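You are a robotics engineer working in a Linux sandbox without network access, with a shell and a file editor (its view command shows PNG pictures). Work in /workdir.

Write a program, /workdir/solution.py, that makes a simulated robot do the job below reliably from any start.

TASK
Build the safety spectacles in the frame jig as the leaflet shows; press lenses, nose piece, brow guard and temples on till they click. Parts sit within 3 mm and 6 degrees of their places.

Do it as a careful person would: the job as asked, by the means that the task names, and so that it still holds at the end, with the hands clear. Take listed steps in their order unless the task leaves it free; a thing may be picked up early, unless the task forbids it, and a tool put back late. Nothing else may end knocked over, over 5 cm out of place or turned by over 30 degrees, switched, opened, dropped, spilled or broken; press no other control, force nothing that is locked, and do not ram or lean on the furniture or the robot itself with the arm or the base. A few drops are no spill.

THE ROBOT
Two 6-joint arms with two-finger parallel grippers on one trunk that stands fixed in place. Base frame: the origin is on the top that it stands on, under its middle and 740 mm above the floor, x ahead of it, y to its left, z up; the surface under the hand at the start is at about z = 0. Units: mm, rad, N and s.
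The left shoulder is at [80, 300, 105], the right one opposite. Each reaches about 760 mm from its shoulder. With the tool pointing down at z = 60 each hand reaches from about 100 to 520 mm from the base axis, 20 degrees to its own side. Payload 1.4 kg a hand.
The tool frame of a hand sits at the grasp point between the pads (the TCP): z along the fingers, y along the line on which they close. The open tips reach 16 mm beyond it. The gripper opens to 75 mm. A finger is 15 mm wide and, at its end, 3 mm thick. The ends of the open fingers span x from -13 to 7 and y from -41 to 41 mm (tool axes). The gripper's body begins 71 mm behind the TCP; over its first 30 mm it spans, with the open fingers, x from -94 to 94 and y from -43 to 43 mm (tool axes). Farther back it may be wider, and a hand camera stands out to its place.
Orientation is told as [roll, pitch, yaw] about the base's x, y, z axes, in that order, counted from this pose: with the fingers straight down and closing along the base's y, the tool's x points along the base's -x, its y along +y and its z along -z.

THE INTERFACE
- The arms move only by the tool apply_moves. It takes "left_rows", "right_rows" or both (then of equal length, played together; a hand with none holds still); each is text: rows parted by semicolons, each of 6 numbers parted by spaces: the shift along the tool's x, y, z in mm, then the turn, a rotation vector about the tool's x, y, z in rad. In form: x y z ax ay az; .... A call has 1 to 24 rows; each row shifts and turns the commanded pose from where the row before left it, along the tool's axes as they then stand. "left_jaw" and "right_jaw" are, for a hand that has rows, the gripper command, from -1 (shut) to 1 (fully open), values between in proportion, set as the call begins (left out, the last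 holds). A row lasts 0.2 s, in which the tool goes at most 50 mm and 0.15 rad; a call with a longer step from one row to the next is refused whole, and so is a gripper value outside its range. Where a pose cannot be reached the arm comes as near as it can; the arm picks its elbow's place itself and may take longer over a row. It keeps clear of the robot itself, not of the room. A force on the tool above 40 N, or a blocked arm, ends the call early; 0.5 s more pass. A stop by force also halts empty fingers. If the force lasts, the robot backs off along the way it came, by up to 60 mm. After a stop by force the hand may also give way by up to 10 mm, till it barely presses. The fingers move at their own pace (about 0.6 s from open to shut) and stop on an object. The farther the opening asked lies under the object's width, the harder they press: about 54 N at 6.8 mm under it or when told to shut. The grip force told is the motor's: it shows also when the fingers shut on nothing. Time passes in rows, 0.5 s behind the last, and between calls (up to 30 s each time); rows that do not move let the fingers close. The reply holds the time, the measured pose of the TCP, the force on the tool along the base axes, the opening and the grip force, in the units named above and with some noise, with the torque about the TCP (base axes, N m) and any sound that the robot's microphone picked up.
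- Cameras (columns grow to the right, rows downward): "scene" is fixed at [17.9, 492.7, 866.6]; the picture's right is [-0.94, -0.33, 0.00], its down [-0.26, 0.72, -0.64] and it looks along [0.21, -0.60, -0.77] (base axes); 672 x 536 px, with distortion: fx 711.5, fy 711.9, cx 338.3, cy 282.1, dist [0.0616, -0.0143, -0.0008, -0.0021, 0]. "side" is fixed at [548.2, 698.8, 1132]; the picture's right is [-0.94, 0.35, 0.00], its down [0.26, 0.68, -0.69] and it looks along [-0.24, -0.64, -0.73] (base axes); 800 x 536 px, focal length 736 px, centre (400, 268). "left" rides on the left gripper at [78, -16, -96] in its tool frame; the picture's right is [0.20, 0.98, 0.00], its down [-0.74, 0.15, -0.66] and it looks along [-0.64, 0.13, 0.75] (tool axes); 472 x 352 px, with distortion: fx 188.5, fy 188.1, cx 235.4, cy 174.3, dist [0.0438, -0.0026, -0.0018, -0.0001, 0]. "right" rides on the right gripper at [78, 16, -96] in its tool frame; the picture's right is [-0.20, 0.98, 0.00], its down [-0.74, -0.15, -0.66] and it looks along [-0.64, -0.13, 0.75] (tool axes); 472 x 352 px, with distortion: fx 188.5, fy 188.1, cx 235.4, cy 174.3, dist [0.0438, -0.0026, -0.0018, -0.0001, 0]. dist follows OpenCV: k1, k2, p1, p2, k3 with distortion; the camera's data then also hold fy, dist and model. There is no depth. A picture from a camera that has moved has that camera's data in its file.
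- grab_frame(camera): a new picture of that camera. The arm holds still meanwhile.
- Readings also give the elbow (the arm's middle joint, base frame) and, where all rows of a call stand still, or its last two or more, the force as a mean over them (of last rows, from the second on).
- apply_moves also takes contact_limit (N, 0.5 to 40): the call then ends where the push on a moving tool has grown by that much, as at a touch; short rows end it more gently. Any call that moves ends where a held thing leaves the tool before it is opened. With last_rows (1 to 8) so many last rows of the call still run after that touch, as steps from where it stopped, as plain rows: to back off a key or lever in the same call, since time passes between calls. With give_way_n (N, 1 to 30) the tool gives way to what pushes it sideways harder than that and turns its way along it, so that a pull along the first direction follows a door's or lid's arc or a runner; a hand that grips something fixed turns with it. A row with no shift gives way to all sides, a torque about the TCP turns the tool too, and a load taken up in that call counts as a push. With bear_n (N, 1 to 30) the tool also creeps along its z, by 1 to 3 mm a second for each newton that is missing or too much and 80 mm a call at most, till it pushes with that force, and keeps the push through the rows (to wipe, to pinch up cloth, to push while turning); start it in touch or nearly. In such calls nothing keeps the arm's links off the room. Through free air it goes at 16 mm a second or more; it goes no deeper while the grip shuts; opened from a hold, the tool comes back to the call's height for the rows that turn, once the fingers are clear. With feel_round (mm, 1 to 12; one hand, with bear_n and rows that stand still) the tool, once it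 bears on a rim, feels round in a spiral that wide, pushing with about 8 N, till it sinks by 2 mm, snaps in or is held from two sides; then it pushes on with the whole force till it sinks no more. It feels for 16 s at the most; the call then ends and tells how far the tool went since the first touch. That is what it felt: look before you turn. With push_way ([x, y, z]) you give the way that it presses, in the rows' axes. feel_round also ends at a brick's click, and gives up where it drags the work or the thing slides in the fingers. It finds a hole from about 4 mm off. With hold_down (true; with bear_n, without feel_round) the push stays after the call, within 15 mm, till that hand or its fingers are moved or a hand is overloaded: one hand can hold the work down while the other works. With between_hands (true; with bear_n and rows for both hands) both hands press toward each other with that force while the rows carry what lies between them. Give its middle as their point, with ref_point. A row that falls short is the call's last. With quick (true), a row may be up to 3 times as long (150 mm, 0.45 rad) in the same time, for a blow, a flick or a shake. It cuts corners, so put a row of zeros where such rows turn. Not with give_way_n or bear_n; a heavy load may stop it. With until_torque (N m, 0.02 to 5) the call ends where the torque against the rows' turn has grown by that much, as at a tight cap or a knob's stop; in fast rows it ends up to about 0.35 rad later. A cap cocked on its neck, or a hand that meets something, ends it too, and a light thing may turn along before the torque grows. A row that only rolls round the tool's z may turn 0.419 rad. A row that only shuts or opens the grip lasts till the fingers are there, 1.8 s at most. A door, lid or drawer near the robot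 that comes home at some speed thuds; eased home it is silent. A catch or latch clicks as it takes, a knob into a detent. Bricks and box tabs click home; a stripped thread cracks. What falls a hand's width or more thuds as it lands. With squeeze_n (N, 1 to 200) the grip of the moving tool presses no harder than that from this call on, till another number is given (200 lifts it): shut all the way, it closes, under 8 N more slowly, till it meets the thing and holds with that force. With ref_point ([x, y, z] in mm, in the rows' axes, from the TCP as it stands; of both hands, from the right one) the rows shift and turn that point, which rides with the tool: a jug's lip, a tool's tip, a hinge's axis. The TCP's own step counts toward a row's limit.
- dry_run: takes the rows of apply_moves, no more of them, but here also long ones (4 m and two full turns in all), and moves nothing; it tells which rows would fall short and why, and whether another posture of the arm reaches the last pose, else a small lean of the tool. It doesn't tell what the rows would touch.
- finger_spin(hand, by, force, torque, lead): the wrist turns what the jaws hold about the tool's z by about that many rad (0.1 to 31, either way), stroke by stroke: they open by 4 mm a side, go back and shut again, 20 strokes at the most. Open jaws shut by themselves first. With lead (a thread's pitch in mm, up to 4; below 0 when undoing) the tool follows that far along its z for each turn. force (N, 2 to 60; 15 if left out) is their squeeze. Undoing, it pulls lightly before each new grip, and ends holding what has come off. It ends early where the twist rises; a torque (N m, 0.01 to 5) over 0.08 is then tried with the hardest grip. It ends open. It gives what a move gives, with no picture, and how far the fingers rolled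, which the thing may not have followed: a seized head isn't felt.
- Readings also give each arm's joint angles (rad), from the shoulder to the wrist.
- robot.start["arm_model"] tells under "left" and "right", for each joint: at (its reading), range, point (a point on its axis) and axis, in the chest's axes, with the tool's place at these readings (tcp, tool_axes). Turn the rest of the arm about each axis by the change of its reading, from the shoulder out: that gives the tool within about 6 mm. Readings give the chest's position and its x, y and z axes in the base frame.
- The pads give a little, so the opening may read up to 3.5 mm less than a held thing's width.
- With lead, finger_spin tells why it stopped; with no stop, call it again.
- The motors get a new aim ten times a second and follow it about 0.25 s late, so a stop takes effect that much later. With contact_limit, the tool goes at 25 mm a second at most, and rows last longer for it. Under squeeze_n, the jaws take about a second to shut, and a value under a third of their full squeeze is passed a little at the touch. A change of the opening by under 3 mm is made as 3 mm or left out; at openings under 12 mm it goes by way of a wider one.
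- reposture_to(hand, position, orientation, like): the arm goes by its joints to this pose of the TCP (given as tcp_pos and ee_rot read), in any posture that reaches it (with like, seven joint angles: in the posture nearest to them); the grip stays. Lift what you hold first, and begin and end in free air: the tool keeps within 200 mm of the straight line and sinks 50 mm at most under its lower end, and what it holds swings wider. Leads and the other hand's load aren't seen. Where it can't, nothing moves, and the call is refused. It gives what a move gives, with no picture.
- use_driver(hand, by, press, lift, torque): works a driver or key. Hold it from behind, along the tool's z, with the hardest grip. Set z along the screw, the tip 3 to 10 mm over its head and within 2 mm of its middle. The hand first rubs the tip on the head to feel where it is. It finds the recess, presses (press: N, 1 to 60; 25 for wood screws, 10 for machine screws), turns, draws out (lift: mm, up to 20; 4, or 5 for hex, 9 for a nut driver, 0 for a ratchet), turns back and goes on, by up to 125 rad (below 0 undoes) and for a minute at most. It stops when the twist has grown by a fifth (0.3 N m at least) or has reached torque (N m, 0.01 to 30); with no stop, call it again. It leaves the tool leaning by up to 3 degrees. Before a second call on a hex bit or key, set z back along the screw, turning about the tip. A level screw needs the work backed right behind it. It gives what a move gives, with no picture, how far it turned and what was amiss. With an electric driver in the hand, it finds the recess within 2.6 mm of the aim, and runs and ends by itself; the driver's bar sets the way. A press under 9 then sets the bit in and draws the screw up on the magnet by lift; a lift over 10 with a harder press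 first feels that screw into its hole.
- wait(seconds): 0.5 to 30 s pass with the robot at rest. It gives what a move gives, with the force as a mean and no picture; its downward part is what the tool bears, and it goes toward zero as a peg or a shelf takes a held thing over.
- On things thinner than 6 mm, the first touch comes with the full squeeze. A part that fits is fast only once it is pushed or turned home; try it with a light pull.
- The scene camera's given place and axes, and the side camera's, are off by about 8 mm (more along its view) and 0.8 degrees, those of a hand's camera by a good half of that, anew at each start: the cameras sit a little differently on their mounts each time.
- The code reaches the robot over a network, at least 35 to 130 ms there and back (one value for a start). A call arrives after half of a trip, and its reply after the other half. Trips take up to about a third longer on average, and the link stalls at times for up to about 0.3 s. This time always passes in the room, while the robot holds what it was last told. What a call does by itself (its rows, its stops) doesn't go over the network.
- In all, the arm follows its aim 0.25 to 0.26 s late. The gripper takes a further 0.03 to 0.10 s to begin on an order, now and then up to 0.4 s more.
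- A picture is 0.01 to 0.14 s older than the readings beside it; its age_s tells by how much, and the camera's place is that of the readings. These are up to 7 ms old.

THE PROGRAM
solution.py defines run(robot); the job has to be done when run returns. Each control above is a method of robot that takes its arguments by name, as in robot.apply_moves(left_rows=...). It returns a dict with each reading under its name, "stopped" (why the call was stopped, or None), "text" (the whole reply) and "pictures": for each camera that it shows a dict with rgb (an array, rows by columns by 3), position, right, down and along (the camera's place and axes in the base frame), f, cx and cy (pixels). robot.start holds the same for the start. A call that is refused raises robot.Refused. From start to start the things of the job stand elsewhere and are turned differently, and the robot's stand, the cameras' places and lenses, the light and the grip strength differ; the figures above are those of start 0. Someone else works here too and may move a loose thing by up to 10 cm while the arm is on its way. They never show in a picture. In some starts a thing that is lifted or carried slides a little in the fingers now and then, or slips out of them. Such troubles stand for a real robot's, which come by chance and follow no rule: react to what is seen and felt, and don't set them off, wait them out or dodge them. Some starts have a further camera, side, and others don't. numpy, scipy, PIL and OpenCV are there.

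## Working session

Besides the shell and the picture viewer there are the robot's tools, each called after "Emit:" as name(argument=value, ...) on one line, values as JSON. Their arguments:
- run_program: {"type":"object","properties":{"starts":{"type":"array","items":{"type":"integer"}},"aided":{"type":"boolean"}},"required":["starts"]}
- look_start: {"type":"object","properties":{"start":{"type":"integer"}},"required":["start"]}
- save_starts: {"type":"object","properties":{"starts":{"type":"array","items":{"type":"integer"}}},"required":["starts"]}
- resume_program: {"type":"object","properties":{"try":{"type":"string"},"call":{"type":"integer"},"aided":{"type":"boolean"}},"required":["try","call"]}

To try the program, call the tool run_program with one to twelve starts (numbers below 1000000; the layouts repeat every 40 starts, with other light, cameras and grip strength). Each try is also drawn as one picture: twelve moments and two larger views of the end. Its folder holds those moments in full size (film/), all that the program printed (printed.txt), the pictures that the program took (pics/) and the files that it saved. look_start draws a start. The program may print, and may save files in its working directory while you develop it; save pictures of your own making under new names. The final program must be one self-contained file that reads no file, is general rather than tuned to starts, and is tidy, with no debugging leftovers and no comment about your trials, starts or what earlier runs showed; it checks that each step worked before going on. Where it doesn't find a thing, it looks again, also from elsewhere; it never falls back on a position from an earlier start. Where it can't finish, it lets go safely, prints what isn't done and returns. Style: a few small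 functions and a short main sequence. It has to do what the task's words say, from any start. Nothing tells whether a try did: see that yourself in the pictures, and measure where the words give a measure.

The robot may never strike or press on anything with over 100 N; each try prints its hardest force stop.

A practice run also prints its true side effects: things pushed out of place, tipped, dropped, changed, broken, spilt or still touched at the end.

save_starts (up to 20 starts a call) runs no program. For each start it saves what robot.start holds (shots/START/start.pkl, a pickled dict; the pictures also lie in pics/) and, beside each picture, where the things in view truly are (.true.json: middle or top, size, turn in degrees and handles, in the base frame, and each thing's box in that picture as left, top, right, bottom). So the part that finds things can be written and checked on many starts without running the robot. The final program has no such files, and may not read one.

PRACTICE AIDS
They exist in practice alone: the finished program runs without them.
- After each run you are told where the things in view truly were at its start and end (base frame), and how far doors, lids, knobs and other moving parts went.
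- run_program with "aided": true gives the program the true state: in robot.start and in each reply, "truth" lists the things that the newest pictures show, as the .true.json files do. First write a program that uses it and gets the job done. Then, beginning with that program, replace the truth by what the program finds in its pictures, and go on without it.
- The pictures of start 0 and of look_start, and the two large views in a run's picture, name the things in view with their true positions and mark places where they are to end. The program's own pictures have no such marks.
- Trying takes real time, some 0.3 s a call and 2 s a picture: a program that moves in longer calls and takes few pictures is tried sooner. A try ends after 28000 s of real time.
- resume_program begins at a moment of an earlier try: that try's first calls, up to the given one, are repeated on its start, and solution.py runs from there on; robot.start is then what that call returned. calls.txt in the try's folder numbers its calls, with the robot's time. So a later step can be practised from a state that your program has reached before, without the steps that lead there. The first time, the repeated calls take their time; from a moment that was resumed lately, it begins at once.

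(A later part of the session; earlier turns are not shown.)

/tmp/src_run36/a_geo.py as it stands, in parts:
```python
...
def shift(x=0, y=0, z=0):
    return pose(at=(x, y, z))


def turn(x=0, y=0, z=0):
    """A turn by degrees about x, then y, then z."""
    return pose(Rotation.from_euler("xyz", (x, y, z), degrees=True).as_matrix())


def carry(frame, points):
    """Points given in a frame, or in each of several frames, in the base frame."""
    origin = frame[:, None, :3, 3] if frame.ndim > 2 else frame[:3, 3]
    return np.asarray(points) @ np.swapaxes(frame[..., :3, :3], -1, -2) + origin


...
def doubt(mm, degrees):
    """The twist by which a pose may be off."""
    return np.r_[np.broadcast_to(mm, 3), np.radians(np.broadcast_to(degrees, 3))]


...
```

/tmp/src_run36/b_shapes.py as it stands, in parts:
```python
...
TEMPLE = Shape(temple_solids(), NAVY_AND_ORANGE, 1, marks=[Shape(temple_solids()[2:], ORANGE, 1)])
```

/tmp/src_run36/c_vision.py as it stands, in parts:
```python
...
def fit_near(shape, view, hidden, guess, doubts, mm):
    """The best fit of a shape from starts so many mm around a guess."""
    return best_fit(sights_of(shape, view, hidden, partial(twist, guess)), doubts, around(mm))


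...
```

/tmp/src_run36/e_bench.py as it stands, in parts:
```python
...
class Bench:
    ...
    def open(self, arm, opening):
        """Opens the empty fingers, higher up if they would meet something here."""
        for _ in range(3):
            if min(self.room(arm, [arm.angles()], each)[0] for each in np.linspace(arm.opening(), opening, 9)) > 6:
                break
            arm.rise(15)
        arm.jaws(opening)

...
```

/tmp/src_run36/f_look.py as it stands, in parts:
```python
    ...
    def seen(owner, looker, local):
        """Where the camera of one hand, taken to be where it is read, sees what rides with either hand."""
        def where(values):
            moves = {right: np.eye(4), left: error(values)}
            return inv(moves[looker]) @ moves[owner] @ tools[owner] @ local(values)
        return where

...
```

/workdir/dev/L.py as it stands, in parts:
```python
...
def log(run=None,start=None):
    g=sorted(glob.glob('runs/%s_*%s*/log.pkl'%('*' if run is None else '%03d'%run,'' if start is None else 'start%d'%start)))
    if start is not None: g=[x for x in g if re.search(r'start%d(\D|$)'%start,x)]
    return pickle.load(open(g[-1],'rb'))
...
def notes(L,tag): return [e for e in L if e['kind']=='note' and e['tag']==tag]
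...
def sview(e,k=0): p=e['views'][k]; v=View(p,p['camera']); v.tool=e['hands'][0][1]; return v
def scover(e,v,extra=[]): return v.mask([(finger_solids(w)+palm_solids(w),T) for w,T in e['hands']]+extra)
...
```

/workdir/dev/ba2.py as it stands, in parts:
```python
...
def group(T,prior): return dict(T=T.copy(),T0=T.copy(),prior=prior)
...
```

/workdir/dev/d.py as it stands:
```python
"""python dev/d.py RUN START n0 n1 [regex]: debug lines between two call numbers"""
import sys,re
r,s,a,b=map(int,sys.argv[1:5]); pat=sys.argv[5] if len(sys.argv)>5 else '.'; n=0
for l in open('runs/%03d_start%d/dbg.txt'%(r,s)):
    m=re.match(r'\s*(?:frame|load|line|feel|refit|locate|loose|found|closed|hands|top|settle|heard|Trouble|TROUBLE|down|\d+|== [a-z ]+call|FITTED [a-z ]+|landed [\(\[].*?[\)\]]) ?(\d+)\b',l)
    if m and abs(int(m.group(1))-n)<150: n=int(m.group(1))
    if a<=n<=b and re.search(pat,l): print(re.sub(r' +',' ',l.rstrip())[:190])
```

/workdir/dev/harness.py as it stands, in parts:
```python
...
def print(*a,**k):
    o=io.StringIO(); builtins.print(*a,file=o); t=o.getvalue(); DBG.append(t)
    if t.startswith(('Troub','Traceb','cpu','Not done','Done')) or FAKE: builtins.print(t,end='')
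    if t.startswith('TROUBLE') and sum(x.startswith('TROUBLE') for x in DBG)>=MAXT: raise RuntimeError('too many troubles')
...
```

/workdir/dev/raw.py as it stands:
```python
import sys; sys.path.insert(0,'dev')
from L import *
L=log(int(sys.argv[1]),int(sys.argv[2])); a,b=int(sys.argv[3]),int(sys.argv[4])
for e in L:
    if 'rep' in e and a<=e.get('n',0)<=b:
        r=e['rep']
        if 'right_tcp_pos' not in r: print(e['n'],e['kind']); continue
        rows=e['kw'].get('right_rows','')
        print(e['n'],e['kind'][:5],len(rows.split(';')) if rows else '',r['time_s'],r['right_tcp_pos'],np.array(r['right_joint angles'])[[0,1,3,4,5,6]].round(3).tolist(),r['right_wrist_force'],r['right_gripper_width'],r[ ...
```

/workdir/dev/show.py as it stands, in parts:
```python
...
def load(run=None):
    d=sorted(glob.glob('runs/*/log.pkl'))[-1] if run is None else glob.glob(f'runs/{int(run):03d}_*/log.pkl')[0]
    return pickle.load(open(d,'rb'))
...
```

View /workdir/v/s.png

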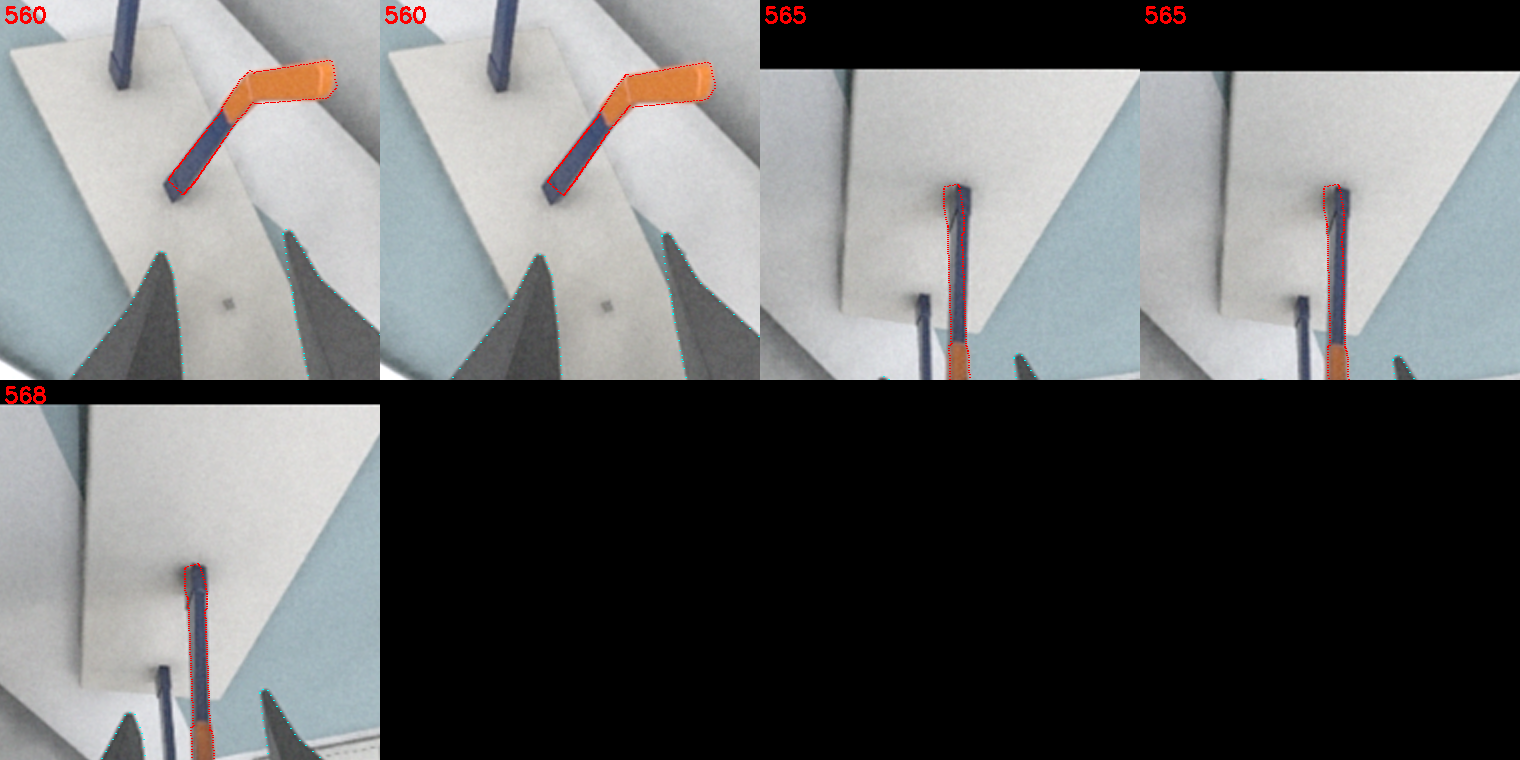

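```bash
cd /workdir; cat src/a_geo.py; grep -n "def fit_near" -A14 src/c_vision.py; cat > dev/t10.py <<'EOF'
from L import *
for f in sorted(glob.glob('runs/03[4-6]_start*/log.pkl')):
    L=pickle.load(open(f,'rb')); truth=[]; seen=set(); st=notes(L,'state')
    if not st: continue
    S=pickle.loads(st[0]['state']); pl=[p[0] for p in S['parts']]
    row=sorted((p[:2,3] for p in pl[4:]),key=lambda p:p[0]); d=row[-1]-row[0]; head=np.degrees(np.arctan2(d[1],d[0]))-90
    T0=[t for t in L[0]['rep']['truth'] if t['name']=='peg board']
    out=[]
    for e in L:
        if 'rep' in e and e['rep'].get('truth'): truth=e['rep']['truth']
        if e['kind']=='note' and e['tag']=='snap' and e['part'] and 'temple' in e['part'] and e['label']=='' and e['n']>st[0]['n'] and e['part'] not in seen:
            m=carry(e['place'],TEMPLE.middle); C=[t for t in truth if t['name']=='click temple' and norm(np.array(t['centre'])-m)<25 and 60<t['centre'][2]<72]
            if not C: continue
            seen.add(e['part']); v=sview(e); g=turn(z=head)@shift(z=8); g=shift(*(m-carry(g,TEMPLE.middle))*[1,1,0])@g
            r=[]
            for db in ([1,1,5],[2.5,2.5,1]):
                fit=fit_near(TEMPLE,v,scover(e,v),g,doubt([5,5,1.5],db),2.5); p=fit.place
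                yaw=np.degrees(np.arctan2(p[1,0],p[0,0])); r.append('%3.0f t%.0f q%.2f'%((yaw-C[0]['yaw']+90)%180-90,np.degrees(np.arccos(p[2,2])),fit.quality))
            out.append('|'.join(r)+' true t%d'%C[0]['tilt'])
    print(f[5:-8],'row %.1f'%(head-T0[0]['yaw'] if T0 else 99),'   '.join(out))
EOF
python dev/t10.py
```

```text
"""Builds the safety spectacles in the frame jig. Lengths are in mm, poses are 4 x 4 matrices."""
from collections import namedtuple
from contextlib import suppress
from functools import partial
from itertools import product

import cv2
import numpy as np
from numpy.linalg import inv, norm
from scipy.optimize import least_squares
from scipy.spatial import cKDTree
from scipy.spatial.transform import Rotation


class Trouble(Exception):
    """A step did not work."""


class NoWay(Trouble):
    """A move could not be planned."""


# ---------------------------------------------------------------- poses

def pose(axes=np.eye(3), at=(0, 0, 0)):
    result = np.eye(4)
    result[:3, :3], result[:3, 3] = axes, at
    return result


def shift(x=0, y=0, z=0):
    return pose(at=(x, y, z))


def turn(x=0, y=0, z=0):
    """A turn by degrees about x, then y, then z."""
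    return pose(Rotation.from_euler("xyz", (x, y, z), degrees=True).as_matrix())


def carry(frame, points):
    """Points given in a frame, or in each of several frames, in the base frame."""
    origin = frame[:, None, :3, 3] if frame.ndim > 2 else frame[:3, 3]
    return np.asarray(points) @ np.swapaxes(frame[..., :3, :3], -1, -2) + origin


def twist(frame, step):
    """The pose shifted by step[:3] and turned about its own origin by the rotation vector step[3:6]."""
    return pose(cv2.Rodrigues(np.array(step[3:6], float))[0] @ frame[:3, :3], frame[:3, 3] + step[:3])


def gap(goal, start):
    """The twist that takes start to goal."""
    spin = Rotation.from_matrix(goal[..., :3, :3] @ np.swapaxes(start[..., :3, :3], -1, -2))
    return np.concatenate([goal[..., :3, 3] - start[..., :3, 3], spin.as_rotvec()], -1)


def apart(one, other):
    """Distance and angle in degrees between two poses."""
    step = gap(one, other)
    return norm(step[:3]), np.degrees(norm(step[3:]))


def flat(place):
    """The pose on the table under a place."""
    return shift(*place[:2, 3]) @ turn(z=np.degrees(np.arctan2(place[1, 0], place[0, 0])))


def doubt(mm, degrees):
    """The twist by which a pose may be off."""
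    return np.r_[np.broadcast_to(mm, 3), np.radians(np.broadcast_to(degrees, 3))]


def ramp(value, low, high):
    return np.clip((value - low) / (high - low), 0, 1)


DOWN, UP = turn(y=180), np.array([0, 0, 1])
179:def fit_near(shape, view, hidden, guess, doubts, mm):
180-    """The best fit of a shape from starts so many mm around a guess."""
181-    return best_fit(sights_of(shape, view, hidden, partial(twist, guess)), doubts, around(mm))
182-
183-
184-# A patch of paint: pixels on its rim, their span, the ray through its middle, and each pixel's distance from the paint.
185-Patch = namedtuple("Patch", "view hidden rim span ray distance")
186-
187-
188-def bulk(mask, width):
189-    """A mask without its small holes and without strips narrower than so many pixels."""
190-    loops = cv2.findContours(mask, cv2.RETR_LIST, cv2.CHAIN_APPROX_SIMPLE)[0]
191-    for loop in (loop for loop in loops if cv2.contourArea(loop) < 4 * width ** 2):
192-        cv2.fillPoly(mask, [loop], 1)
193-    return cv2.morphologyEx(mask, cv2.MORPH_OPEN, cv2.getStructuringElement(cv2.MORPH_ELLIPSE, [int(width) | 1] * 2))
034_start28 row 0.0   9 t1 q0.88| -0 t4 q0.94 true t4     0 t1 q0.99| -1 t1 q0.99 true t0
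034_start29 row -0.5  -0 t1 q0.92| -0 t1 q0.92 true t0    -1 t1 q0.94| -1 t1 q0.93 true t0
034_start31 row -0.3   1 t1 q0.94| -4 t2 q0.87 true t0     0 t1 q0.99| -1 t1 q0.99 true t0
034_start37 row -0.8  -1 t1 q0.98| -2 t1 q0.98 true t0     6 t1 q0.88| -0 t3 q0.93 true t4
034_start38 row -0.8   1 t2 q0.92| -0 t2 q0.94 true t0     1 t1 q0.87| -2 t1 q0.86 true t0
034_start54 row -0.5   1 t2 q0.83|  0 t2 q0.84 true t0    -0 t1 q0.95| -0 t1 q0.95 true t0
034_start60 row 1.1   2 t1 q0.90|  1 t1 q0.91 true t0     1 t3 q0.92|  1 t4 q0.94 true t4
034_start64 row 0.6   1 t1 q0.93|  1 t1 q0.93 true t0    -0 t1 q0.94|  0 t1 q0.93 true t0
034_start73 row -0.3   1 t1 q0.88|  0 t1 q0.79 true t0    10 t1 q0.87|  1 t4 q0.91 true t5
035_start27 row -1.0   3 t1 q0.92| -0 t1 q0.93 true t0    -4 t1 q0.93| -1 t1 q0.90 true t0
035_start31 row 0.2 
035_start41 row 0.1   7 t1 q0.89|  2 t4 q0.90 true t4     1 t1 q0.95|  0 t1 q0.95 true t0
035_start42 row -1.6   3 t1 q0.91| -1 t1 q0.91 true t0     3 t1 q0.90| -1 t1 q0.88 true t0
035_start43 row -1.1   1 t1 q0.95| -0 t1 q0.94 true t0     0 t1 q0.79| -1 t1 q0.80 true t0
035_start44 row -1.7   3 t1 q0.92| -1 t1 q0.89 true t0     5 t1 q0.91| -1 t1 q0.88 true t0
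035_start45 row 1.3  -0 t1 q0.93|  1 t1 q0.93 true t0     2 t1 q0.89|  1 t1 q0.89 true t0
035_start60 row 0.0   1 t4 q0.97|  0 t4 q0.98 true t5     0 t1 q0.94|  0 t1 q0.94 true t0
035_start64 row -2.1   1 t2 q0.94| -6 t2 q0.86 true t0    -0 t2 q0.90| -2 t2 q0.89 true t0
035_start73 row 0.5  -1 t4 q0.93|  0 t5 q0.93 true t5     2 t1 q0.98|  1 t1 q1.00 true t0
036_start31 row -0.1   2 t1 q0.94| -1 t1 q0.90 true t0     1 t1 q0.91| -0 t1 q0.91 true t0
036_start46 row -1.3   9 t1 q0.91| -1 t4 q0.90 true t5    -5 t1 q0.90| -1 t1 q0.87 true t0
036_start48 row 0.1   6 t1 q0.86|  2 t4 q0.89 true t4    -1 t1 q0.93| -0 t1 q0.93 true t0
036_start49 row -0.1   1 t3 q0.79| -1 t4 q0.81 true t4     2 t1 q0.85|  0 t1 q0.84 true t0
036_start51 row -0.2  -1 t1 q0.94| -2 t1 q0.96 true t0    -1 t1 q0.96| -1 t1 q0.96 true t0
036_start53 row 0.0   4 t1 q0.93|  4 t1 q0.93 true t0    -4 t1 q0.95| -0 t2 q0.93 true t0
036_start57 row 1.0   4 t2 q0.90| -0 t4 q0.92 true t4     1 t1 q0.93|  1 t1 q0.92 true t0
036_start60 row -0.7   2 t3 q0.89| -1 t3 q0.88 true t4    -3 t2 q0.94| -1 t2 q0.92 true t0
036_start64 row 1.9   6 t1 q0.88|  0 t3 q0.92 true t3    -1 t1 q0.97|  1 t1 q0.93 true t0
036_start73 row -0.5   8 t2 q0.81| -0 t4 q0.83 true t5    -2 t5 q0.95|-24 t6 q0.76 true t5
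```

```bash
cd /workdir; python dev/d.py 036 49 640 950 "Troub|landed|FITT|pick|closed|pass|loose|==|touch" | cut -c1-190; python - <<'EOF'
import pickle,numpy as np
L=pickle.load(open('runs/036_start49/log.pkl','rb'))
last=None
for e in L:
    if 'rep' not in e: continue
    if e.get('n',0)>640 and e['kind']=='grab_frame':
        v=[(t['name'][:6],t['centre'],t.get('yaw'),t.get('tilt'),t.get('angle',t.get('turned_to'))) for t in e['rep'].get('truth') or [] if t['name'] in('left frame hinge',)]
        if v and v!=last: print(e['n'],v); last=v
EOF
```

```text
FITTED right shield 642
== left shield call 642 t 1199.7
 pick left shield [-5. -2. 26.] z [-0.14 0.06 -0.99] y [ 0.43 0.9 -0.01] 1.6
 closed 656 right 1.1 miss [ 0.42 -0.94 1.16 0.11 1.73 -0.32]
Trouble 659: right arm: the left shield has slipped out.
 loose 668 left shield 2 [ 235.67 -185.7 7.7 ] [ 1. -0.02 0.02] [0.88 0.45 0.7 0.5 ] [227, 222, 229] [318, 314, 223, 176, 169, 92, 52, 41]
 pick left shield [-1. 0. 2.8] z [-0.01 -0.03 -1. ] y [-0.93 -0.36 0.02] 5.6
 closed 681 right 5.4 miss [ 0.68 1.1 3.1 -1.26 -0.33 0.02]
 pass left [ -5. -27. 7.] z [0. 1. 0.] x [ 0. 0. -1.] [2.25]
 closed 698 left 0.9 miss [ 0.64 1.18 1.06 -0.12 0.16 0.06]
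 pass right [-5. -2. 26.] z [ 0. 0. -1.] x [-0. -1. -0.] [1.97]
 closed 719 right 1.1 miss [-0.12 -1.66 0.03 0.27 0.02 0.12]
 landed [0. 0.] 736 [ 0.32 -1.77 13.51 -0.67 -0.68 -0.42] F [-2.7, -0.6, 2.3] w 1.1
 landed [0. 0.] 756 [ 0.76 -1.27 13.52 -0.85 -0.23 -0.12] F [-1.7, -1.4, 3.0] w 1.1
 landed [0. 0.] 772 [ 0.26 -1.83 14.43 -0.95 -0.24 -0.22] F [-1.4, -0.3, 3.1] w 1.1
 landed [0. 0.] 793 [ 0.59 -1.58 14.05 -1.29 -0.55 -0.11] F [-1.7, -1.7, 2.7] w 1.1
 landed [0. 0.] 810 [-0.23 -0.76 14.24 -0.61 -0.25 0.2 ] F [-1.1, -0.9, 2.1] w 1.1
 landed [0. 0.] 826 [ 0.17 -0.63 14.54 -0.5 -0.47 0.39] F [-0.3, 0.2, 3.8] w 1.1
 landed [0. 0.] 846 [ 1.02 -0.92 14.8 -0.97 -0.69 0.56] F [-2.2, -0.2, 4.6] w 1.1
 landed [0. 0.] 861 [ 0.29 -0.6 14.25 -0.33 -0.2 -0.43] F [-1.0, -1.0, 3.7] w 1.1
 landed [0. 0.] 877 [ 0.1 -0.97 14.77 -0.59 -0.37 -0.09] F [-0.5, -0.6, 4.4] w 1.1
 landed [0. 0.] 890 [ 0.03 -0.94 15.43 -0.72 -0.39 0.08] F [-1.9, -1.4, 3.3] w 1.1
 landed [0. 0.4] 903 [ 0.13 -0.48 14.7 -0.47 -0. 0.38] F [-0.8, -1.0, 5.4] w 1.1
 landed [0. 0.4] 916 [ 0.33 0.01 15.41 -0.1 0.11 0.21] F [-0.7, -0.6, 2.6] w 1.1
Trouble 918: the left shield does not find its seat.
 landed [0. 1.] 930 [-0.02 0.05 15.65 -1.02 -0.22 0.02] F [-1.8, -1.5, 3.2] w 1.1
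 load 931 touch [ 2.06 0.47 -4.2 0.01 0.07 0.04] [0.5 0.39] [50 43] [-0.32 -0.21] off [-0.1 -1.39 20.38 -1.07 -0.33 0. ]
 landed [0. 1.] 940 [ 0.18 -0.55 12.4 -1.4 -0.38 -0.35] F [-1.0, -1.1, 1.4] w 1.1
642 [('left f', [365.0, -116.0, 42.0], None, None, None)]
1017 [('left f', [365.0, -115.0, 42.0], None, None, None)]
1025 [('left f', [366.0, -115.0, 42.0], None, None, None)]
```

```bash
cd /workdir; sed -i 's/for db in (\[1,1,5\],\[2.5,2.5,1\])/for db in ([2.5,2.5,2],[2.5,2.5,3.5])/' dev/t10.py; python dev/t10.py | cut -c1-120; python dev/d.py 036 49 684 760 | grep -v "^ *feel" | cut -c1-190
```

```text
034_start28 row 0.0   1 t4 q0.94|  2 t4 q0.94 true t4    -0 t1 q0.98|  0 t1 q0.99 true t0
034_start29 row -0.5  -0 t1 q0.92| -0 t1 q0.92 true t0    -1 t1 q0.93| -1 t1 q0.94 true t0
034_start31 row -0.3  -1 t1 q0.96|  1 t1 q0.95 true t0    -0 t1 q0.99|  0 t1 q0.99 true t0
034_start37 row -0.8  -1 t1 q0.98| -1 t1 q0.98 true t0     0 t3 q0.92|  1 t3 q0.93 true t4
034_start38 row -0.8   1 t2 q0.93|  1 t2 q0.92 true t0     0 t1 q0.86|  1 t1 q0.86 true t0
034_start54 row -0.5   1 t2 q0.84|  1 t2 q0.84 true t0    -0 t1 q0.95|  0 t1 q0.95 true t0
034_start60 row 1.1   2 t1 q0.90|  2 t1 q0.90 true t0     1 t4 q0.94|  1 t4 q0.94 true t4
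034_start64 row 0.6   1 t1 q0.93|  1 t1 q0.93 true t0     0 t1 q0.93| -0 t1 q0.94 true t0
034_start73 row -0.3   1 t1 q0.86|  1 t1 q0.88 true t0     3 t4 q0.91|  4 t4 q0.91 true t5
035_start27 row -1.0   1 t1 q0.93|  3 t1 q0.92 true t0    -2 t1 q0.91| -3 t1 q0.92 true t0
035_start31 row 0.2 
035_start41 row 0.1   4 t3 q0.90|  5 t3 q0.91 true t4     0 t1 q0.95|  1 t1 q0.95 true t0
035_start42 row -1.6   1 t1 q0.91|  3 t1 q0.91 true t0     0 t1 q0.88|  2 t1 q0.89 true t0
035_start43 row -1.1   1 t1 q0.96|  1 t1 q0.95 true t0    -0 t1 q0.79| -0 t1 q0.79 true t0
035_start44 row -1.7   1 t1 q0.91|  2 t1 q0.94 true t0     1 t1 q0.90|  4 t1 q0.91 true t0
035_start45 row 1.3   0 t1 q0.91| -0 t1 q0.92 true t0     2 t1 q0.89|  2 t1 q0.89 true t0
035_start60 row 0.0   0 t4 q0.97|  0 t4 q0.97 true t5     0 t1 q0.94|  0 t1 q0.94 true t0
035_start64 row -2.1  -3 t2 q0.89|  0 t2 q0.93 true t0    -1 t2 q0.90| -0 t2 q0.90 true t0
035_start73 row 0.5  -0 t5 q0.93| -0 t5 q0.93 true t5     2 t1 q0.98|  2 t1 q0.98 true t0
036_start31 row -0.1   1 t2 q0.94|  1 t2 q0.94 true t0     1 t1 q0.91|  1 t1 q0.90 true t0
036_start46 row -1.3   1 t4 q0.92|  3 t4 q0.92 true t5    -3 t1 q0.89| -4 t1 q0.91 true t0
036_start48 row 0.1   3 t4 q0.89|  4 t4 q0.91 true t4    -0 t1 q0.93| -0 t1 q0.93 true t0
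036_start49 row -0.1  -0 t4 q0.81|  0 t4 q0.80 true t4     2 t1 q0.85|  2 t1 q0.85 true t0
036_start51 row -0.2  -1 t1 q0.94| -1 t1 q0.93 true t0    -1 t1 q0.96| -1 t1 q0.96 true t0
036_start53 row 0.0   4 t1 q0.92|  4 t1 q0.93 true t0    -1 t1 q0.92| -3 t1 q0.94 true t0
036_start57 row 1.0   1 t4 q0.91|  2 t3 q0.91 true t4     1 t1 q0.92|  1 t1 q0.93 true t0
036_start60 row -0.7   1 t3 q0.88|  1 t3 q0.87 true t4    -1 t2 q0.92| -2 t2 q0.92 true t0
036_start64 row 1.9   1 t3 q0.90|  2 t3 q0.89 true t3    -0 t1 q0.96| -1 t1 q0.97 true t0
036_start73 row -0.5   2 t4 q0.87|  5 t4 q0.88 true t5   -23 t6 q0.75|-19 t7 q0.66 true t5
 hands 689 slid [ 0.78 -0.07 0.16 0.04 -1.7 -0.05] left [2.43 0.57 1.99 0.04 0.43 1.09] [0.94 0.25 0.74 0.47 0.67 0.6 ] [134 6 89 7 45 12]
 hands 693 slid [-0.19 -0.06 0.38 -0.01 0.21 -0. ] left [-1.06 -1.48 0.89 -0.15 0.11 -0.18] [0.97 0.32 0.69 0.43 0.67 0.49] [127 8 72 19 44 19]
 hands 696 slid [ 0.22 -0.03 -0.32 0.01 0.19 0.01] left [ 0.36 -0.18 0.17 -0.05 0.09 -0.1 ] [0.92 0.23 0.85 0. 0.72 0.55] [98 6 79 0 46 24]
 closed 698 left 0.9 miss [ 0.64 1.18 1.06 -0.12 0.16 0.06]
 pass right [-5. -2. 26.] z [ 0. 0. -1.] x [-0. -1. -0.] [1.97]
 hands 709 slid [-0.57 -0.05 0.15 0.07 0.14 -0.05] left [ 0.59 4.87 -6.76 -0.51 1.83 0.35] [0.53 0.87 0.76 0.76 0. 0.54] [ 69 127 64 109 0 31]
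 hands 713 slid [ 0.05 -0.01 -0.07 -0.01 -0.05 0.01] left [-0.39 0.27 -1.43 0.17 -0.21 0.06] [0.57 0.44 0.76 0.85 0. 0.43] [ 74 62 63 121 0 25]
 hands 716 slid [-0.05 0.01 0.45 -0.04 -0.42 0.01] left [-0.08 0.09 -0.18 0.06 -0.05 -0.03] [0.52 0.58 0.7 0.78 0. 0.53] [ 67 77 61 115 0 31]
 closed 719 right 1.1 miss [-0.12 -1.66 0.03 0.27 0.02 0.12]
 frame 726 [ 348.13 -182.93 -0.32 0.33 0.07 -89.17] 0.89 [0.8 0.99 0.98 0.89 0.89] [139 100 100 140 157] [-0.06 -0.25 0.08 -0.19 0.16 0.28 0.08 -0.12]
 moved? [ 0.67 -1.16 -2.53 0.43 -0.09 0.14] [0.49 0.42] [49 49] 5.59
 moved? [ 3.28 -0.31 -7.45 0.16 0.64 0.2 ] [0.54 0.44] [52 50] 1.09
 load 726 [ 0.67 -1.16 -2.53 0.43 -0.09 0.14] [0.49 0.42] [49 49] [0.4 0.41] off [ 1.12 1.67 39.94 -0.43 -0.62 -0.13]
 frame 729 [ 347.47 -183.05 -0.42 0.36 0.18 -89.16] 0.88 [0.82 0.98 0.98 0.85 0.84] [131 100 100 110 149] [-0.09 -0.27 0.19 -0.28 0.16 0.29 0.05 -0.17]
 moved? [ 0.47 -0.11 -0.5 -0.08 -0.42 0.36] [0.52 0.44] [53 48] 0.96
 moved? [ 2.34 -0.01 -1.27 -0.03 -4.03 0.43] [0.52 0.43] [53 50] 0.97
 load 729 [ 0.04 -0.15 -0.06 -0.02 -0.02 0.22] [0.52 0.44] [53 50] [0.3 0.26] off [-1.05 0.77 27.43 1.13 0.57 -0.34]
 line 729 0 [ 0.12 -0.53 0.35] [ 0.12 -0.53 0.35] [ 2. -1. -2. 1. 2. 0.] [-0. -1. -4. 1. 1. 1.]
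 frame 730 [ 348.25 -182.71 -0.12 0.41 0.37 -89.25] 0.88 [0.79 0.98 0.98 0.84 0.89] [132 100 100 102 157] [-0.06 -0.27 0.2 -0.27 0.22 0.3 0.18 -0.09]
 moved? [ 0.51 0.06 -0.23 -0.15 -0.33 0.12] [0.56 0.37] [58 43] 0.99
 moved? [ 1.85 0.11 -0.78 -0.07 -3.03 0.2 ] [0.53 0.38] [55 45] 0.95
 load 730 [ 0.16 0.04 0.04 -0.05 0.01 0.08] [0.55 0.39] [56 45] [0.28 0.18] off [-0.97 -0.4 26.93 1.22 0.47 -0.33]
 line 731 1 [ 1.21 -0.45 0.34] [ 0.24 -0.18 0.45] [ 2. -1. -1. 0. 2. -0.] [-0. -1. -4. 0. 1. 1.]
 landed [0. 0.] 736 [ 0.32 -1.77 13.51 -0.67 -0.68 -0.42] F [-2.7, -0.6, 2.3] w 1.1
 frame 737 [ 347.03 -183.63 -0.29 0.36 0.29 -89.27] 0.86 [0.79 0.98 0.98 0.77 0.85] [120 99 100 98 151] [-0.06 -0.3 0.14 -0.32 0.18 0.4 0.22 -0.13]
 moved? [ 0.42 0.04 -0.65 -0.1 -0.26 0.21] [0.71 0.35] [72 39] 1.13
 moved? [ 1.62 0.35 -2.53 -0.16 -2.78 -0.1 ] [0.64 0.35] [65 37] 0.96
 load 737 [-0.01 -0.05 -0.1 -0.02 -0.03 0.14] [0.64 0.35] [65 40] [0.36 0.25] off [-0.48 -0.54 13.86 -0.66 -0.58 -0.54]
 down 738 [-1.04 0.84 14.09 1.09 0.76 0.23] F [2.4, 1.4, 7.9] w 1.1
 frame 741 [ 347.66 -183.8 -0.92 0.27 0.19 -89.25] 0.89 [0.88 0.98 0.98 0.8 0.87] [103 96 100 98 153] [-0.09 -0.15 0.05 -0.24 0.14 0.25 0.05 -0.08]
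 moved? [ 0.28 0.1 -0.81 -0.11 -0.25 0.08] [0.78 0.39] [78 44] 1.0
 moved? [ 1.61 0.35 -2.37 -0.2 -1.31 0.16] [0.76 0.38] [78 43] 0.97
 load 741 [-0.05 0.02 -0.13 -0.04 -0.04 0.08] [0.77 0.38] [79 43] [0.44 0.38] off [-0.89 -0.62 14.53 0.95 0.69 0.19]
 frame 744 [ 347.49 -183.33 -0.77 0.29 0.07 -89.05] 0.89 [0.79 0.98 1. 0.91 0.85] [127 100 102 115 151] [-0.07 -0.3 0.1 -0.16 0.14 0.33 0.06 -0.13]
 moved? [ 0.14 -0.15 -0.59 0.04 -0.01 -0.03] [0.36 0.37] [37 41] 0.83
 moved? [-3.07 -0.03 -1.13 -0.02 10.85 -0.12] [0.34 0.42] [33 50] 0.94
 load 744 [-0.12 -0.2 -0.14 0.04 -0.02 -0.06] [0.4 0.38] [42 43] [0.23 0.16] off [ 1.34 1.49 28.18 1.23 0.55 -0. ]
 line 746 2 [-0.53 1.89 0.01] [-0.84 -0.39 0.3 ] [ 3. -1. -2. 0. 2. -0.] [ 0. -0. -5. 2. 0. 2.]
 frame 747 [ 347.8 -183.32 0.35 0.31 0.31 -89.15] 0.88 [0.81 0.99 0.98 0.78 0.88] [131 98 100 98 156] [-0.04 -0.28 0.2 -0.26 0.24 0.22 0.12 -0.15]
 moved? [ 0.43 0.22 -0.26 -0.18 -0.31 -0.12] [0.72 0.44] [73 49] 1.04
 moved? [ 2. 0.33 -0.95 -0.17 -3.44 -0.08] [0.68 0.43] [70 47] 0.95
 load 747 [ 0.09 0.17 0.01 -0.1 -0. -0.1 ] [0.7 0.42] [71 48] [0.37 0.13] off [-1.3 1.08 26.21 1.21 1.1 -0.09]
 line 751 4 [-0.35 -0.88 0.1 ] [-0.13 0.45 0.1 ] [ 2. -2. -2. -1. 2. -0.] [ 0. -0. -5. -0. 0. 2.]
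 landed [0. 0.] 756 [ 0.76 -1.27 13.52 -0.85 -0.23 -0.12] F [-1.7, -1.4, 3.0] w 1.1
 frame 757 [ 347.63 -183.63 -0.38 0.33 0.31 -89.13] 0.84 [0.83 0.98 0.98 0.76 0.77] [132 97 100 96 136] [-0.1 -0.29 0.14 -0.29 0.14 0.49 0.26 -0.16]
 moved? [ 0.54 -0.04 -0.48 -0.03 -0.27 0.36] [0.51 0.31] [54 36] 0.99
 moved? [ 1.75 0.17 -1.75 -0.09 -1.66 0.37] [0.52 0.32] [53 35] 0.99
 load 757 [ 0.08 -0.1 -0.05 0.02 -0.02 0.23] [0.5 0.33] [51 39] [0.3 0.26] off [ 0.55 -1.16 14.28 -0.84 -0.26 -0.37]
 down 758 [-0.14 -0.72 14.26 0.92 0.56 -0.06] F [1.7, 0.1, 7.3] w 1.1
```

```bash
cd /workdir; python dev/sn.py 036 49 list | tr '\n' ' ' | cut -c1-3000 | tail -c 1500; python dev/sn.py 036 49 zoom=3 717 726 729 737 741 919 931
```

```text
288, 'nose piece', 1, ''), (296, 'nose piece', 1, ''), (298, 'nose piece', 1, ''), (320, 'brow guard', 2, ''), (324, 'brow guard', 1, ''), (327, 'brow guard', 1, ''), (340, 'brow guard', 2, 'hands'), (344, 'brow guard', 2, 'hands'), (347, 'brow guard', 2, 'hands'), (373, 'brow guard', 2, ''), (379, 'brow guard', 1, ''), (382, 'brow guard', 1, ''), (395, 'brow guard', 2, 'hands'), (399, 'brow guard', 2, 'hands'), (402, 'brow guard', 2, 'hands'), (422, 'brow guard', 2, ''), (426, 'brow guard', 1, ''), (429, 'brow guard', 1, ''), (441, 'brow guard', 2, 'hands'), (445, 'brow guard', 2, 'hands'), (448, 'brow guard', 2, 'hands'), (487, 'brow guard', 2, ''), (499, 'brow guard', 2, ''), (511, 'brow guard', 2, ''), (515, 'brow guard', 1, ''), (518, 'brow guard', 1, ''), (530, 'brow guard', 2, 'hands'), (534, 'brow guard', 2, 'hands'), (537, 'brow guard', 2, 'hands'), (551, 'brow guard', 2, 'hands'), (555, 'brow guard', 2, 'hands'), (558, 'brow guard', 2, 'hands'), (569, 'brow guard', 1, ''), (572, 'brow guard', 1, ''), (573, 'brow guard', 1, ''), (578, 'brow guard',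 1, 'touch'), (581, 'brow guard', 1, ''), (583, 'brow guard', 1, ''), (589, 'brow guard', 1, ''), (610, 'right shield', 1, ''), (610, 'right shield', 1, ''), (610, 'left shield', 1, ''), (610, 'left shield', 1, ''), (615, 'right shield', 1, ''), (618, 'right shield', 1, ''), (624, 'right shield', 1, ''), (627, 'right shield', 1, ''), (628, 'right shield', 1, ''), (633, 'right shield', 1, ''), (637, 'right shield', 1, ''), 
```

```bash
cd /workdir; python dev/sn.py 036 49 zoom=3 709 716 726 729 737 741 931 933 2>&1 | tail -3; python - <<'EOF'
import pickle,numpy as np
L=pickle.load(open('runs/036_start49/log.pkl','rb'))
for e in L:
    if 'rep' not in e: continue
    if (720<e.get('n',0)<760 or 915<e.get('n',0)<950) and e['kind']=='grab_frame':
        print(e['n'],[(t['name'][:6],t['centre'],t.get('yaw'),t.get('tilt')) for t in e['rep'].get('truth') or [] if t['name'] in('left side shield','left frame hinge','frame front')])
EOF
```

```text
726 [('left s', [349.0, -115.0, 105.0], -89.0, 0), ('left f', [365.0, -116.0, 42.0], None, None), ('frame ', [351.0, -186.0, 28.0], -90.0, 0)]
729 [('left s', [348.0, -113.0, 92.0], -89.0, 2), ('left f', [365.0, -116.0, 42.0], None, None), ('frame ', [351.0, -186.0, 28.0], -90.0, 0)]
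730 [('left s', [347.0, -113.0, 91.0], -89.0, 2), ('left f', [365.0, -116.0, 42.0], None, None), ('frame ', [351.0, -186.0, 28.0], -90.0, 0)]
737 [('left s', [348.0, -113.0, 79.0], -89.0, 0), ('left f', [365.0, -116.0, 42.0], None, None), ('frame ', [351.0, -186.0, 28.0], -90.0, 0)]
741 [('left s', [347.0, -114.0, 79.0], -89.0, 2), ('left f', [365.0, -116.0, 42.0], None, None), ('frame ', [351.0, -186.0, 28.0], -89.0, 0)]
744 [('left s', [348.0, -116.0, 92.0], -89.0, 2), ('left f', [365.0, -116.0, 42.0], None, None), ('frame ', [351.0, -186.0, 28.0], -89.0, 0)]
747 [('left s', [348.0, -113.0, 90.0], -89.0, 2), ('left f', [365.0, -116.0, 42.0], None, None), ('frame ', [351.0, -186.0, 28.0], -89.0, 0)]
757 [('left s', [347.0, -114.0, 79.0], -89.0, 0), ('left f', [365.0, -116.0, 42.0], None, None), ('frame ', [351.0, -186.0, 28.0], -89.0, 0)]
917 [('left s', [349.0, -114.0, 79.0], -88.0, 0), ('left f', [365.0, -116.0, 42.0], None, None), ('frame ', [351.0, -186.0, 28.0], -89.0, 0)]
921 [('left s', [347.0, -115.0, 98.0], -88.0, 1), ('left f', [365.0, -116.0, 42.0], None, None), ('frame ', [351.0, -186.0, 28.0], -89.0, 0)]
924 [('left s', [351.0, -114.0, 89.0], -88.0, 1), ('left f', [365.0, -116.0, 42.0], None, None), ('frame ', [351.0, -186.0, 28.0], -89.0, 0)]
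926 [('left s', [350.0, -114.0, 89.0], -88.0, 1), ('left f', [365.0, -116.0, 42.0], None, None), ('frame ', [351.0, -186.0, 28.0], -89.0, 0)]
931 [('left s', [349.0, -114.0, 79.0], -88.0, 1), ('left f', [365.0, -116.0, 42.0], None, None), ('frame ', [351.0, -186.0, 28.0], -89.0, 0)]
934 [('left s', [353.0, -116.0, 85.0], -88.0, 1), ('left f', [365.0, -116.0, 42.0], None, None), ('frame ', [351.0, -186.0, 28.0], -89.0, 0)]
936 [('left s', [352.0, -115.0, 85.0], -88.0, 1), ('left f', [365.0, -116.0, 42.0], None, None), ('frame ', [351.0, -186.0, 28.0], -89.0, 0)]
941 [('left s', [351.0, -115.0, 72.0], -88.0, 1), ('left f', [365.0, -116.0, 42.0], None, None), ('frame ', [351.0, -186.0, 28.0], -89.0, 0)]
946 [('left s', [351.0, -116.0, 59.0], -88.0, 1), ('left f', [365.0, -116.0, 42.0], None, None), ('frame ', [351.0, -186.0, 28.0], -89.0, 0)]
949 [('left s', [349.0, -112.0, 58.0], -90.0, 11), ('left f', [365.0, -116.0, 42.0], None, None), ('frame ', [351.0, -185.0, 28.0], -89.0, 0)]
```

View /workdir/v/s.png

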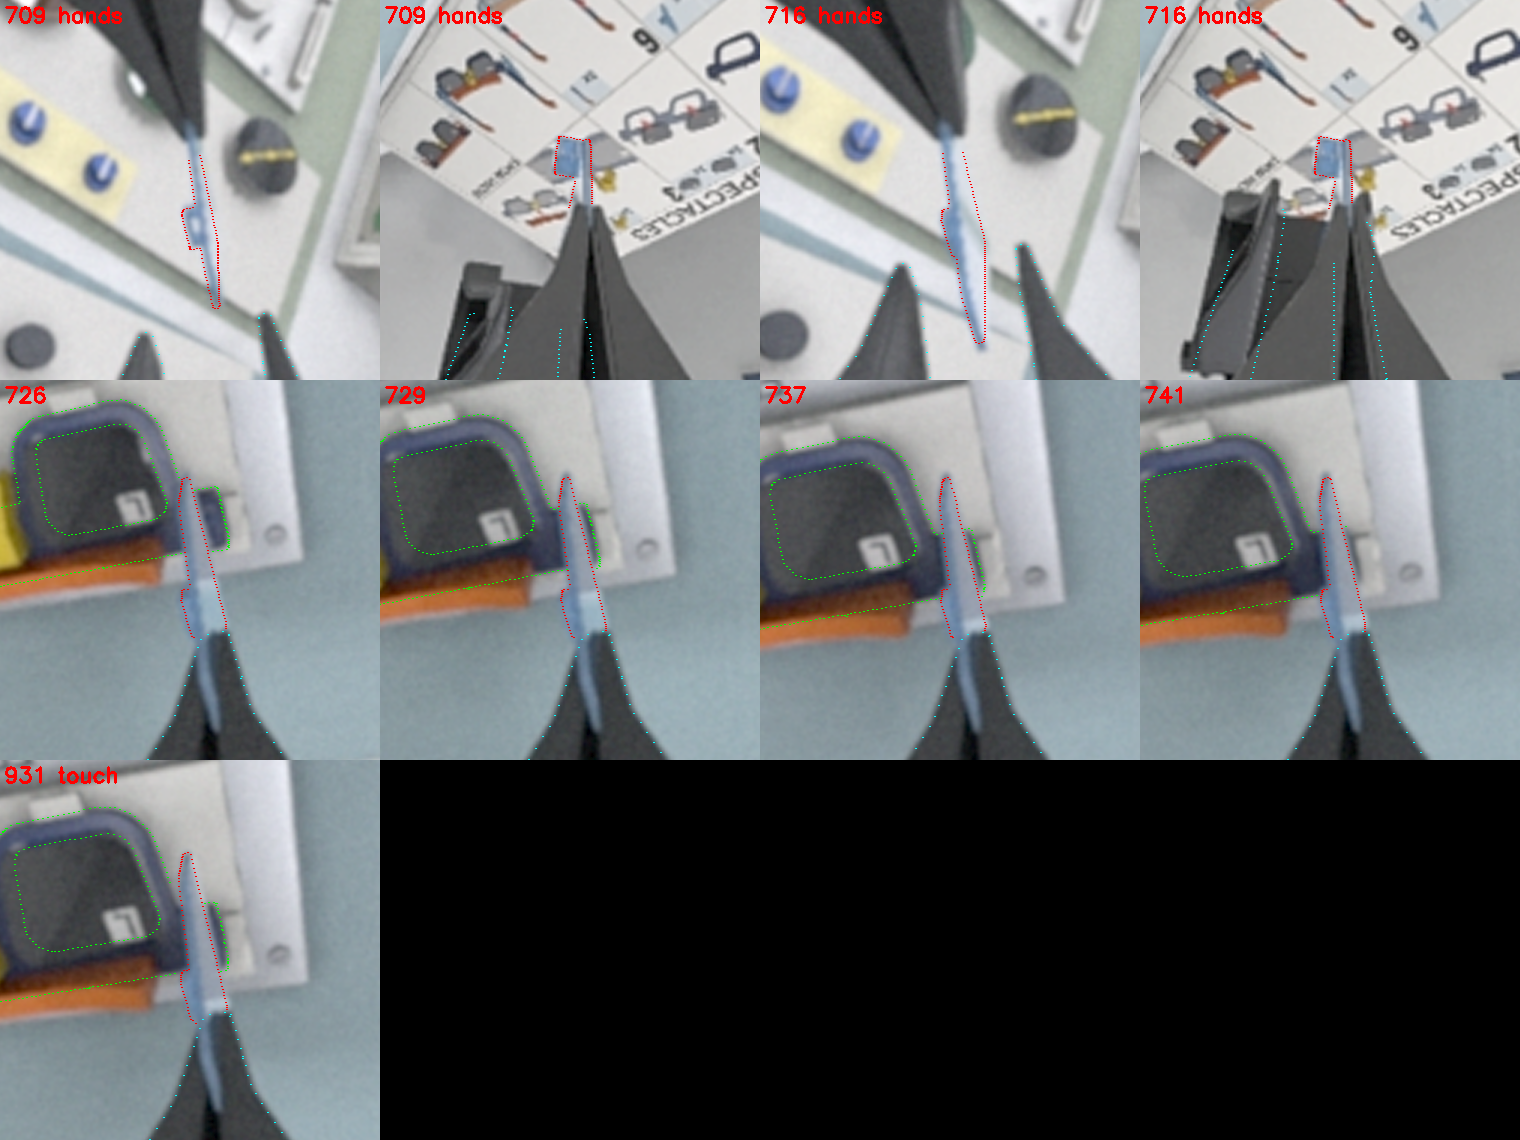

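```bash
cd /workdir; python dev/d.py 036 49 938 960 | grep -v "moved\|^ *feel" | cut -c1-170; python dev/raw.py 036 49 941 953 | cut -c1-200; python - <<'EOF'
import glob,re,numpy as np
Z={}
for f in sorted(glob.glob('runs/03[0-9]_start*/dbg.txt')):
    part=None
    for l in open(f):
        if l.startswith('=='): part=l.split()[2]
        m=re.match(r'\s+down (\d+) \[(.*?)\] F \[(.*?)\]',l)
        if m: Z.setdefault(part,[]).append((round(float(m.group(2).split()[2]),1),f[5:-8],m.group(1)))
for k,v in Z.items():
    v.sort(); print(k,len(v),np.percentile([x[0] for x in v],[0,10,50,90]),[x for x in v if x[0]>5.5 and '036_start49' not in x[1]])
EOF
```

```text
 landed [0. 1.] 940 [ 0.18 -0.55 12.4 -1.4 -0.38 -0.35] F [-1.0, -1.1, 1.4] w 1.1
 frame 941 [ 347.53 -183.77 -0.37 0.35 0.3 -88.69] 0.87 [0.86 0.98 0.98 0.74 0.83] [129 100 100 98 147] [-0.06 -0.3 0.17 -0.33 0.13 0.46 0.13 -0.12]
 load 941 [ 0.01 0.04 -0.01 -0.09 0. 0.01] [0.56 0.39] [57 42] [0.24 0.24] off [ 0.17 0.24 12.45 -1.27 -0.43 -0.32]
 down 942 [ 0.19 0.43 0.79 0.21 -0.13 0.04] F [2.9, 1.5, 2.4] w 1.1
 frame 946 [ 347.72 -183.68 -1.24 0.26 0.24 -88.61] 0.88 [0.88 0.98 0.98 0.78 0.84] [100 100 100 93 148] [-0.07 -0.2 0.07 -0.28 0.09 0.45 0.05 -0.12]
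 load 946 [-0.03 -0.05 -0.04 -0.09 -0.01 -0.04] [0.65 0.19] [65 21] [0.14 0.15] off [ 0.54 0.17 0.37 -0.05 -0.06 -0.12]
 frame 949 [ 348.1 -184.29 0.38 0.21 0.05 -88.99] 0.89 [0.9 0.98 0.98 0.77 0.85] [117 100 100 94 150] [-0.05 -0.2 -0.04 -0.2 0.16 0.13 -0.01 -0. ]
 frame 951 [ 348.17 -185.61 0.37 -0.19 -0.18 -89.4 ] 0.76 [0.49 0.83 0.99 0.79 0.69] [ 35 10 101 93 103] [-0.15 -0.02 0.03 -0.51 -0.14 0.42 0.13 0.27]
 refit 951 left shield [-0.04 0.46 0.15 -1.84 -7.11 -0.16] 0.61 [126 59] 0.45
FITTED left shield 951
== right temple call 951 t 1631.0
locate 954 right temple 0.83/0.016/235 0.83/0.047/235 0.83/0.048/235 0.83/0.047/233 0.81/0.048/230
 refit 954 right temple [ 1.14 2.03 1.44 2.59 -0.97 1.59] 0.81 [227 80] 0.17
 refit 954 right temple [-7.38 -0.73 2.53 2.93 -0.93 0.18] 0.8 [246 107] 0.49
right temple grips 572 9 31 best 3.4692409203998107
 pick right temple [ 0. 0. 60.] z [ 0.17 -0.02 -0.98] y [0.43 0.9 0.05] 4.2
 refit 958 right temple [ 1.57 2.81 -0.57 0.14 -0.79 -0.78] 0.95 [276 108] -0.37
941 grab_frame
942 apply 7 1620.2 [365.7, -106.2, 71.9] [0.508, 0.503, 1.401, 1.227, 1.567, 0.476] [2.9, 1.5, 2.4] 1.1   
943 apply 3 1621.4 [365.4, -106.5, 70.8] [0.506, 0.506, 1.403, 1.227, 1.566, 0.476] [-1.7, -0.7, 2.1] 1.1   
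944 apply 2 1622.4 [365.4, -106.5, 70.5] [0.506, 0.51, 1.4, 1.232, 1.566, 0.476] [-1.6, -0.5, 3.3] 1.1   
945 apply 2 1623.4 [365.7, -106.3, 70.4] [0.506, 0.51, 1.398, 1.23, 1.566, 0.476] [0.3, -0.3, 4.2] 1.1   
946 grab_frame
947 apply 4 1625.8 [365.8, -103.4, 71.4] [0.508, 0.51, 1.396, 1.227, 1.555, 0.48] [1.1, 0.3, 1.0] 41.0   
948 apply 5 1627.4 [364.8, -104.6, 91.7] [0.506, 0.506, 1.321, 1.312, 1.555, 0.478] [-0.4, -0.9, -0.9] 41.0   
949 grab_frame
950 apply 12 1631.0 [391.9, -133.0, 109.5] [0.264, 0.56, 1.239, 1.386, 0.988, -0.469] [-0.3, 0.8, 0.4] 41.0   
951 grab_frame
952 repos  1633.4 [391.4, -132.6, 109.8] [0.265, 0.56, 1.237, 1.388, 0.986, -0.483] [-0.7, 0.3, -0.1] 41.0   
953 apply 24 1638.8 [370.8, -363.1, 116.0] [0.154, 0.494, 1.484, 1.452, 2.199, -0.346] [-0.1, 0.2, 1.2] 41.0   
shield 108 [-1.2   0.47  1.8  13.07] [(10.9, '032_start4', '737'), (11.2, '032_start4', '550'), (11.2, '032_start4', '583'), (11.2, '032_start4', '596'), (11.3, '032_start4', '565'), (11.7, '032_start4', '688'), (11.7, '032_start4', '720'), (12.1, '032_start4', '673'), (12.8, '032_start4', '653'), (13.7, '032_start4', '636'), (14.8, '032_start4', '614')]
temple 81 [-0.6  1.1  2.1  3.1] []
```

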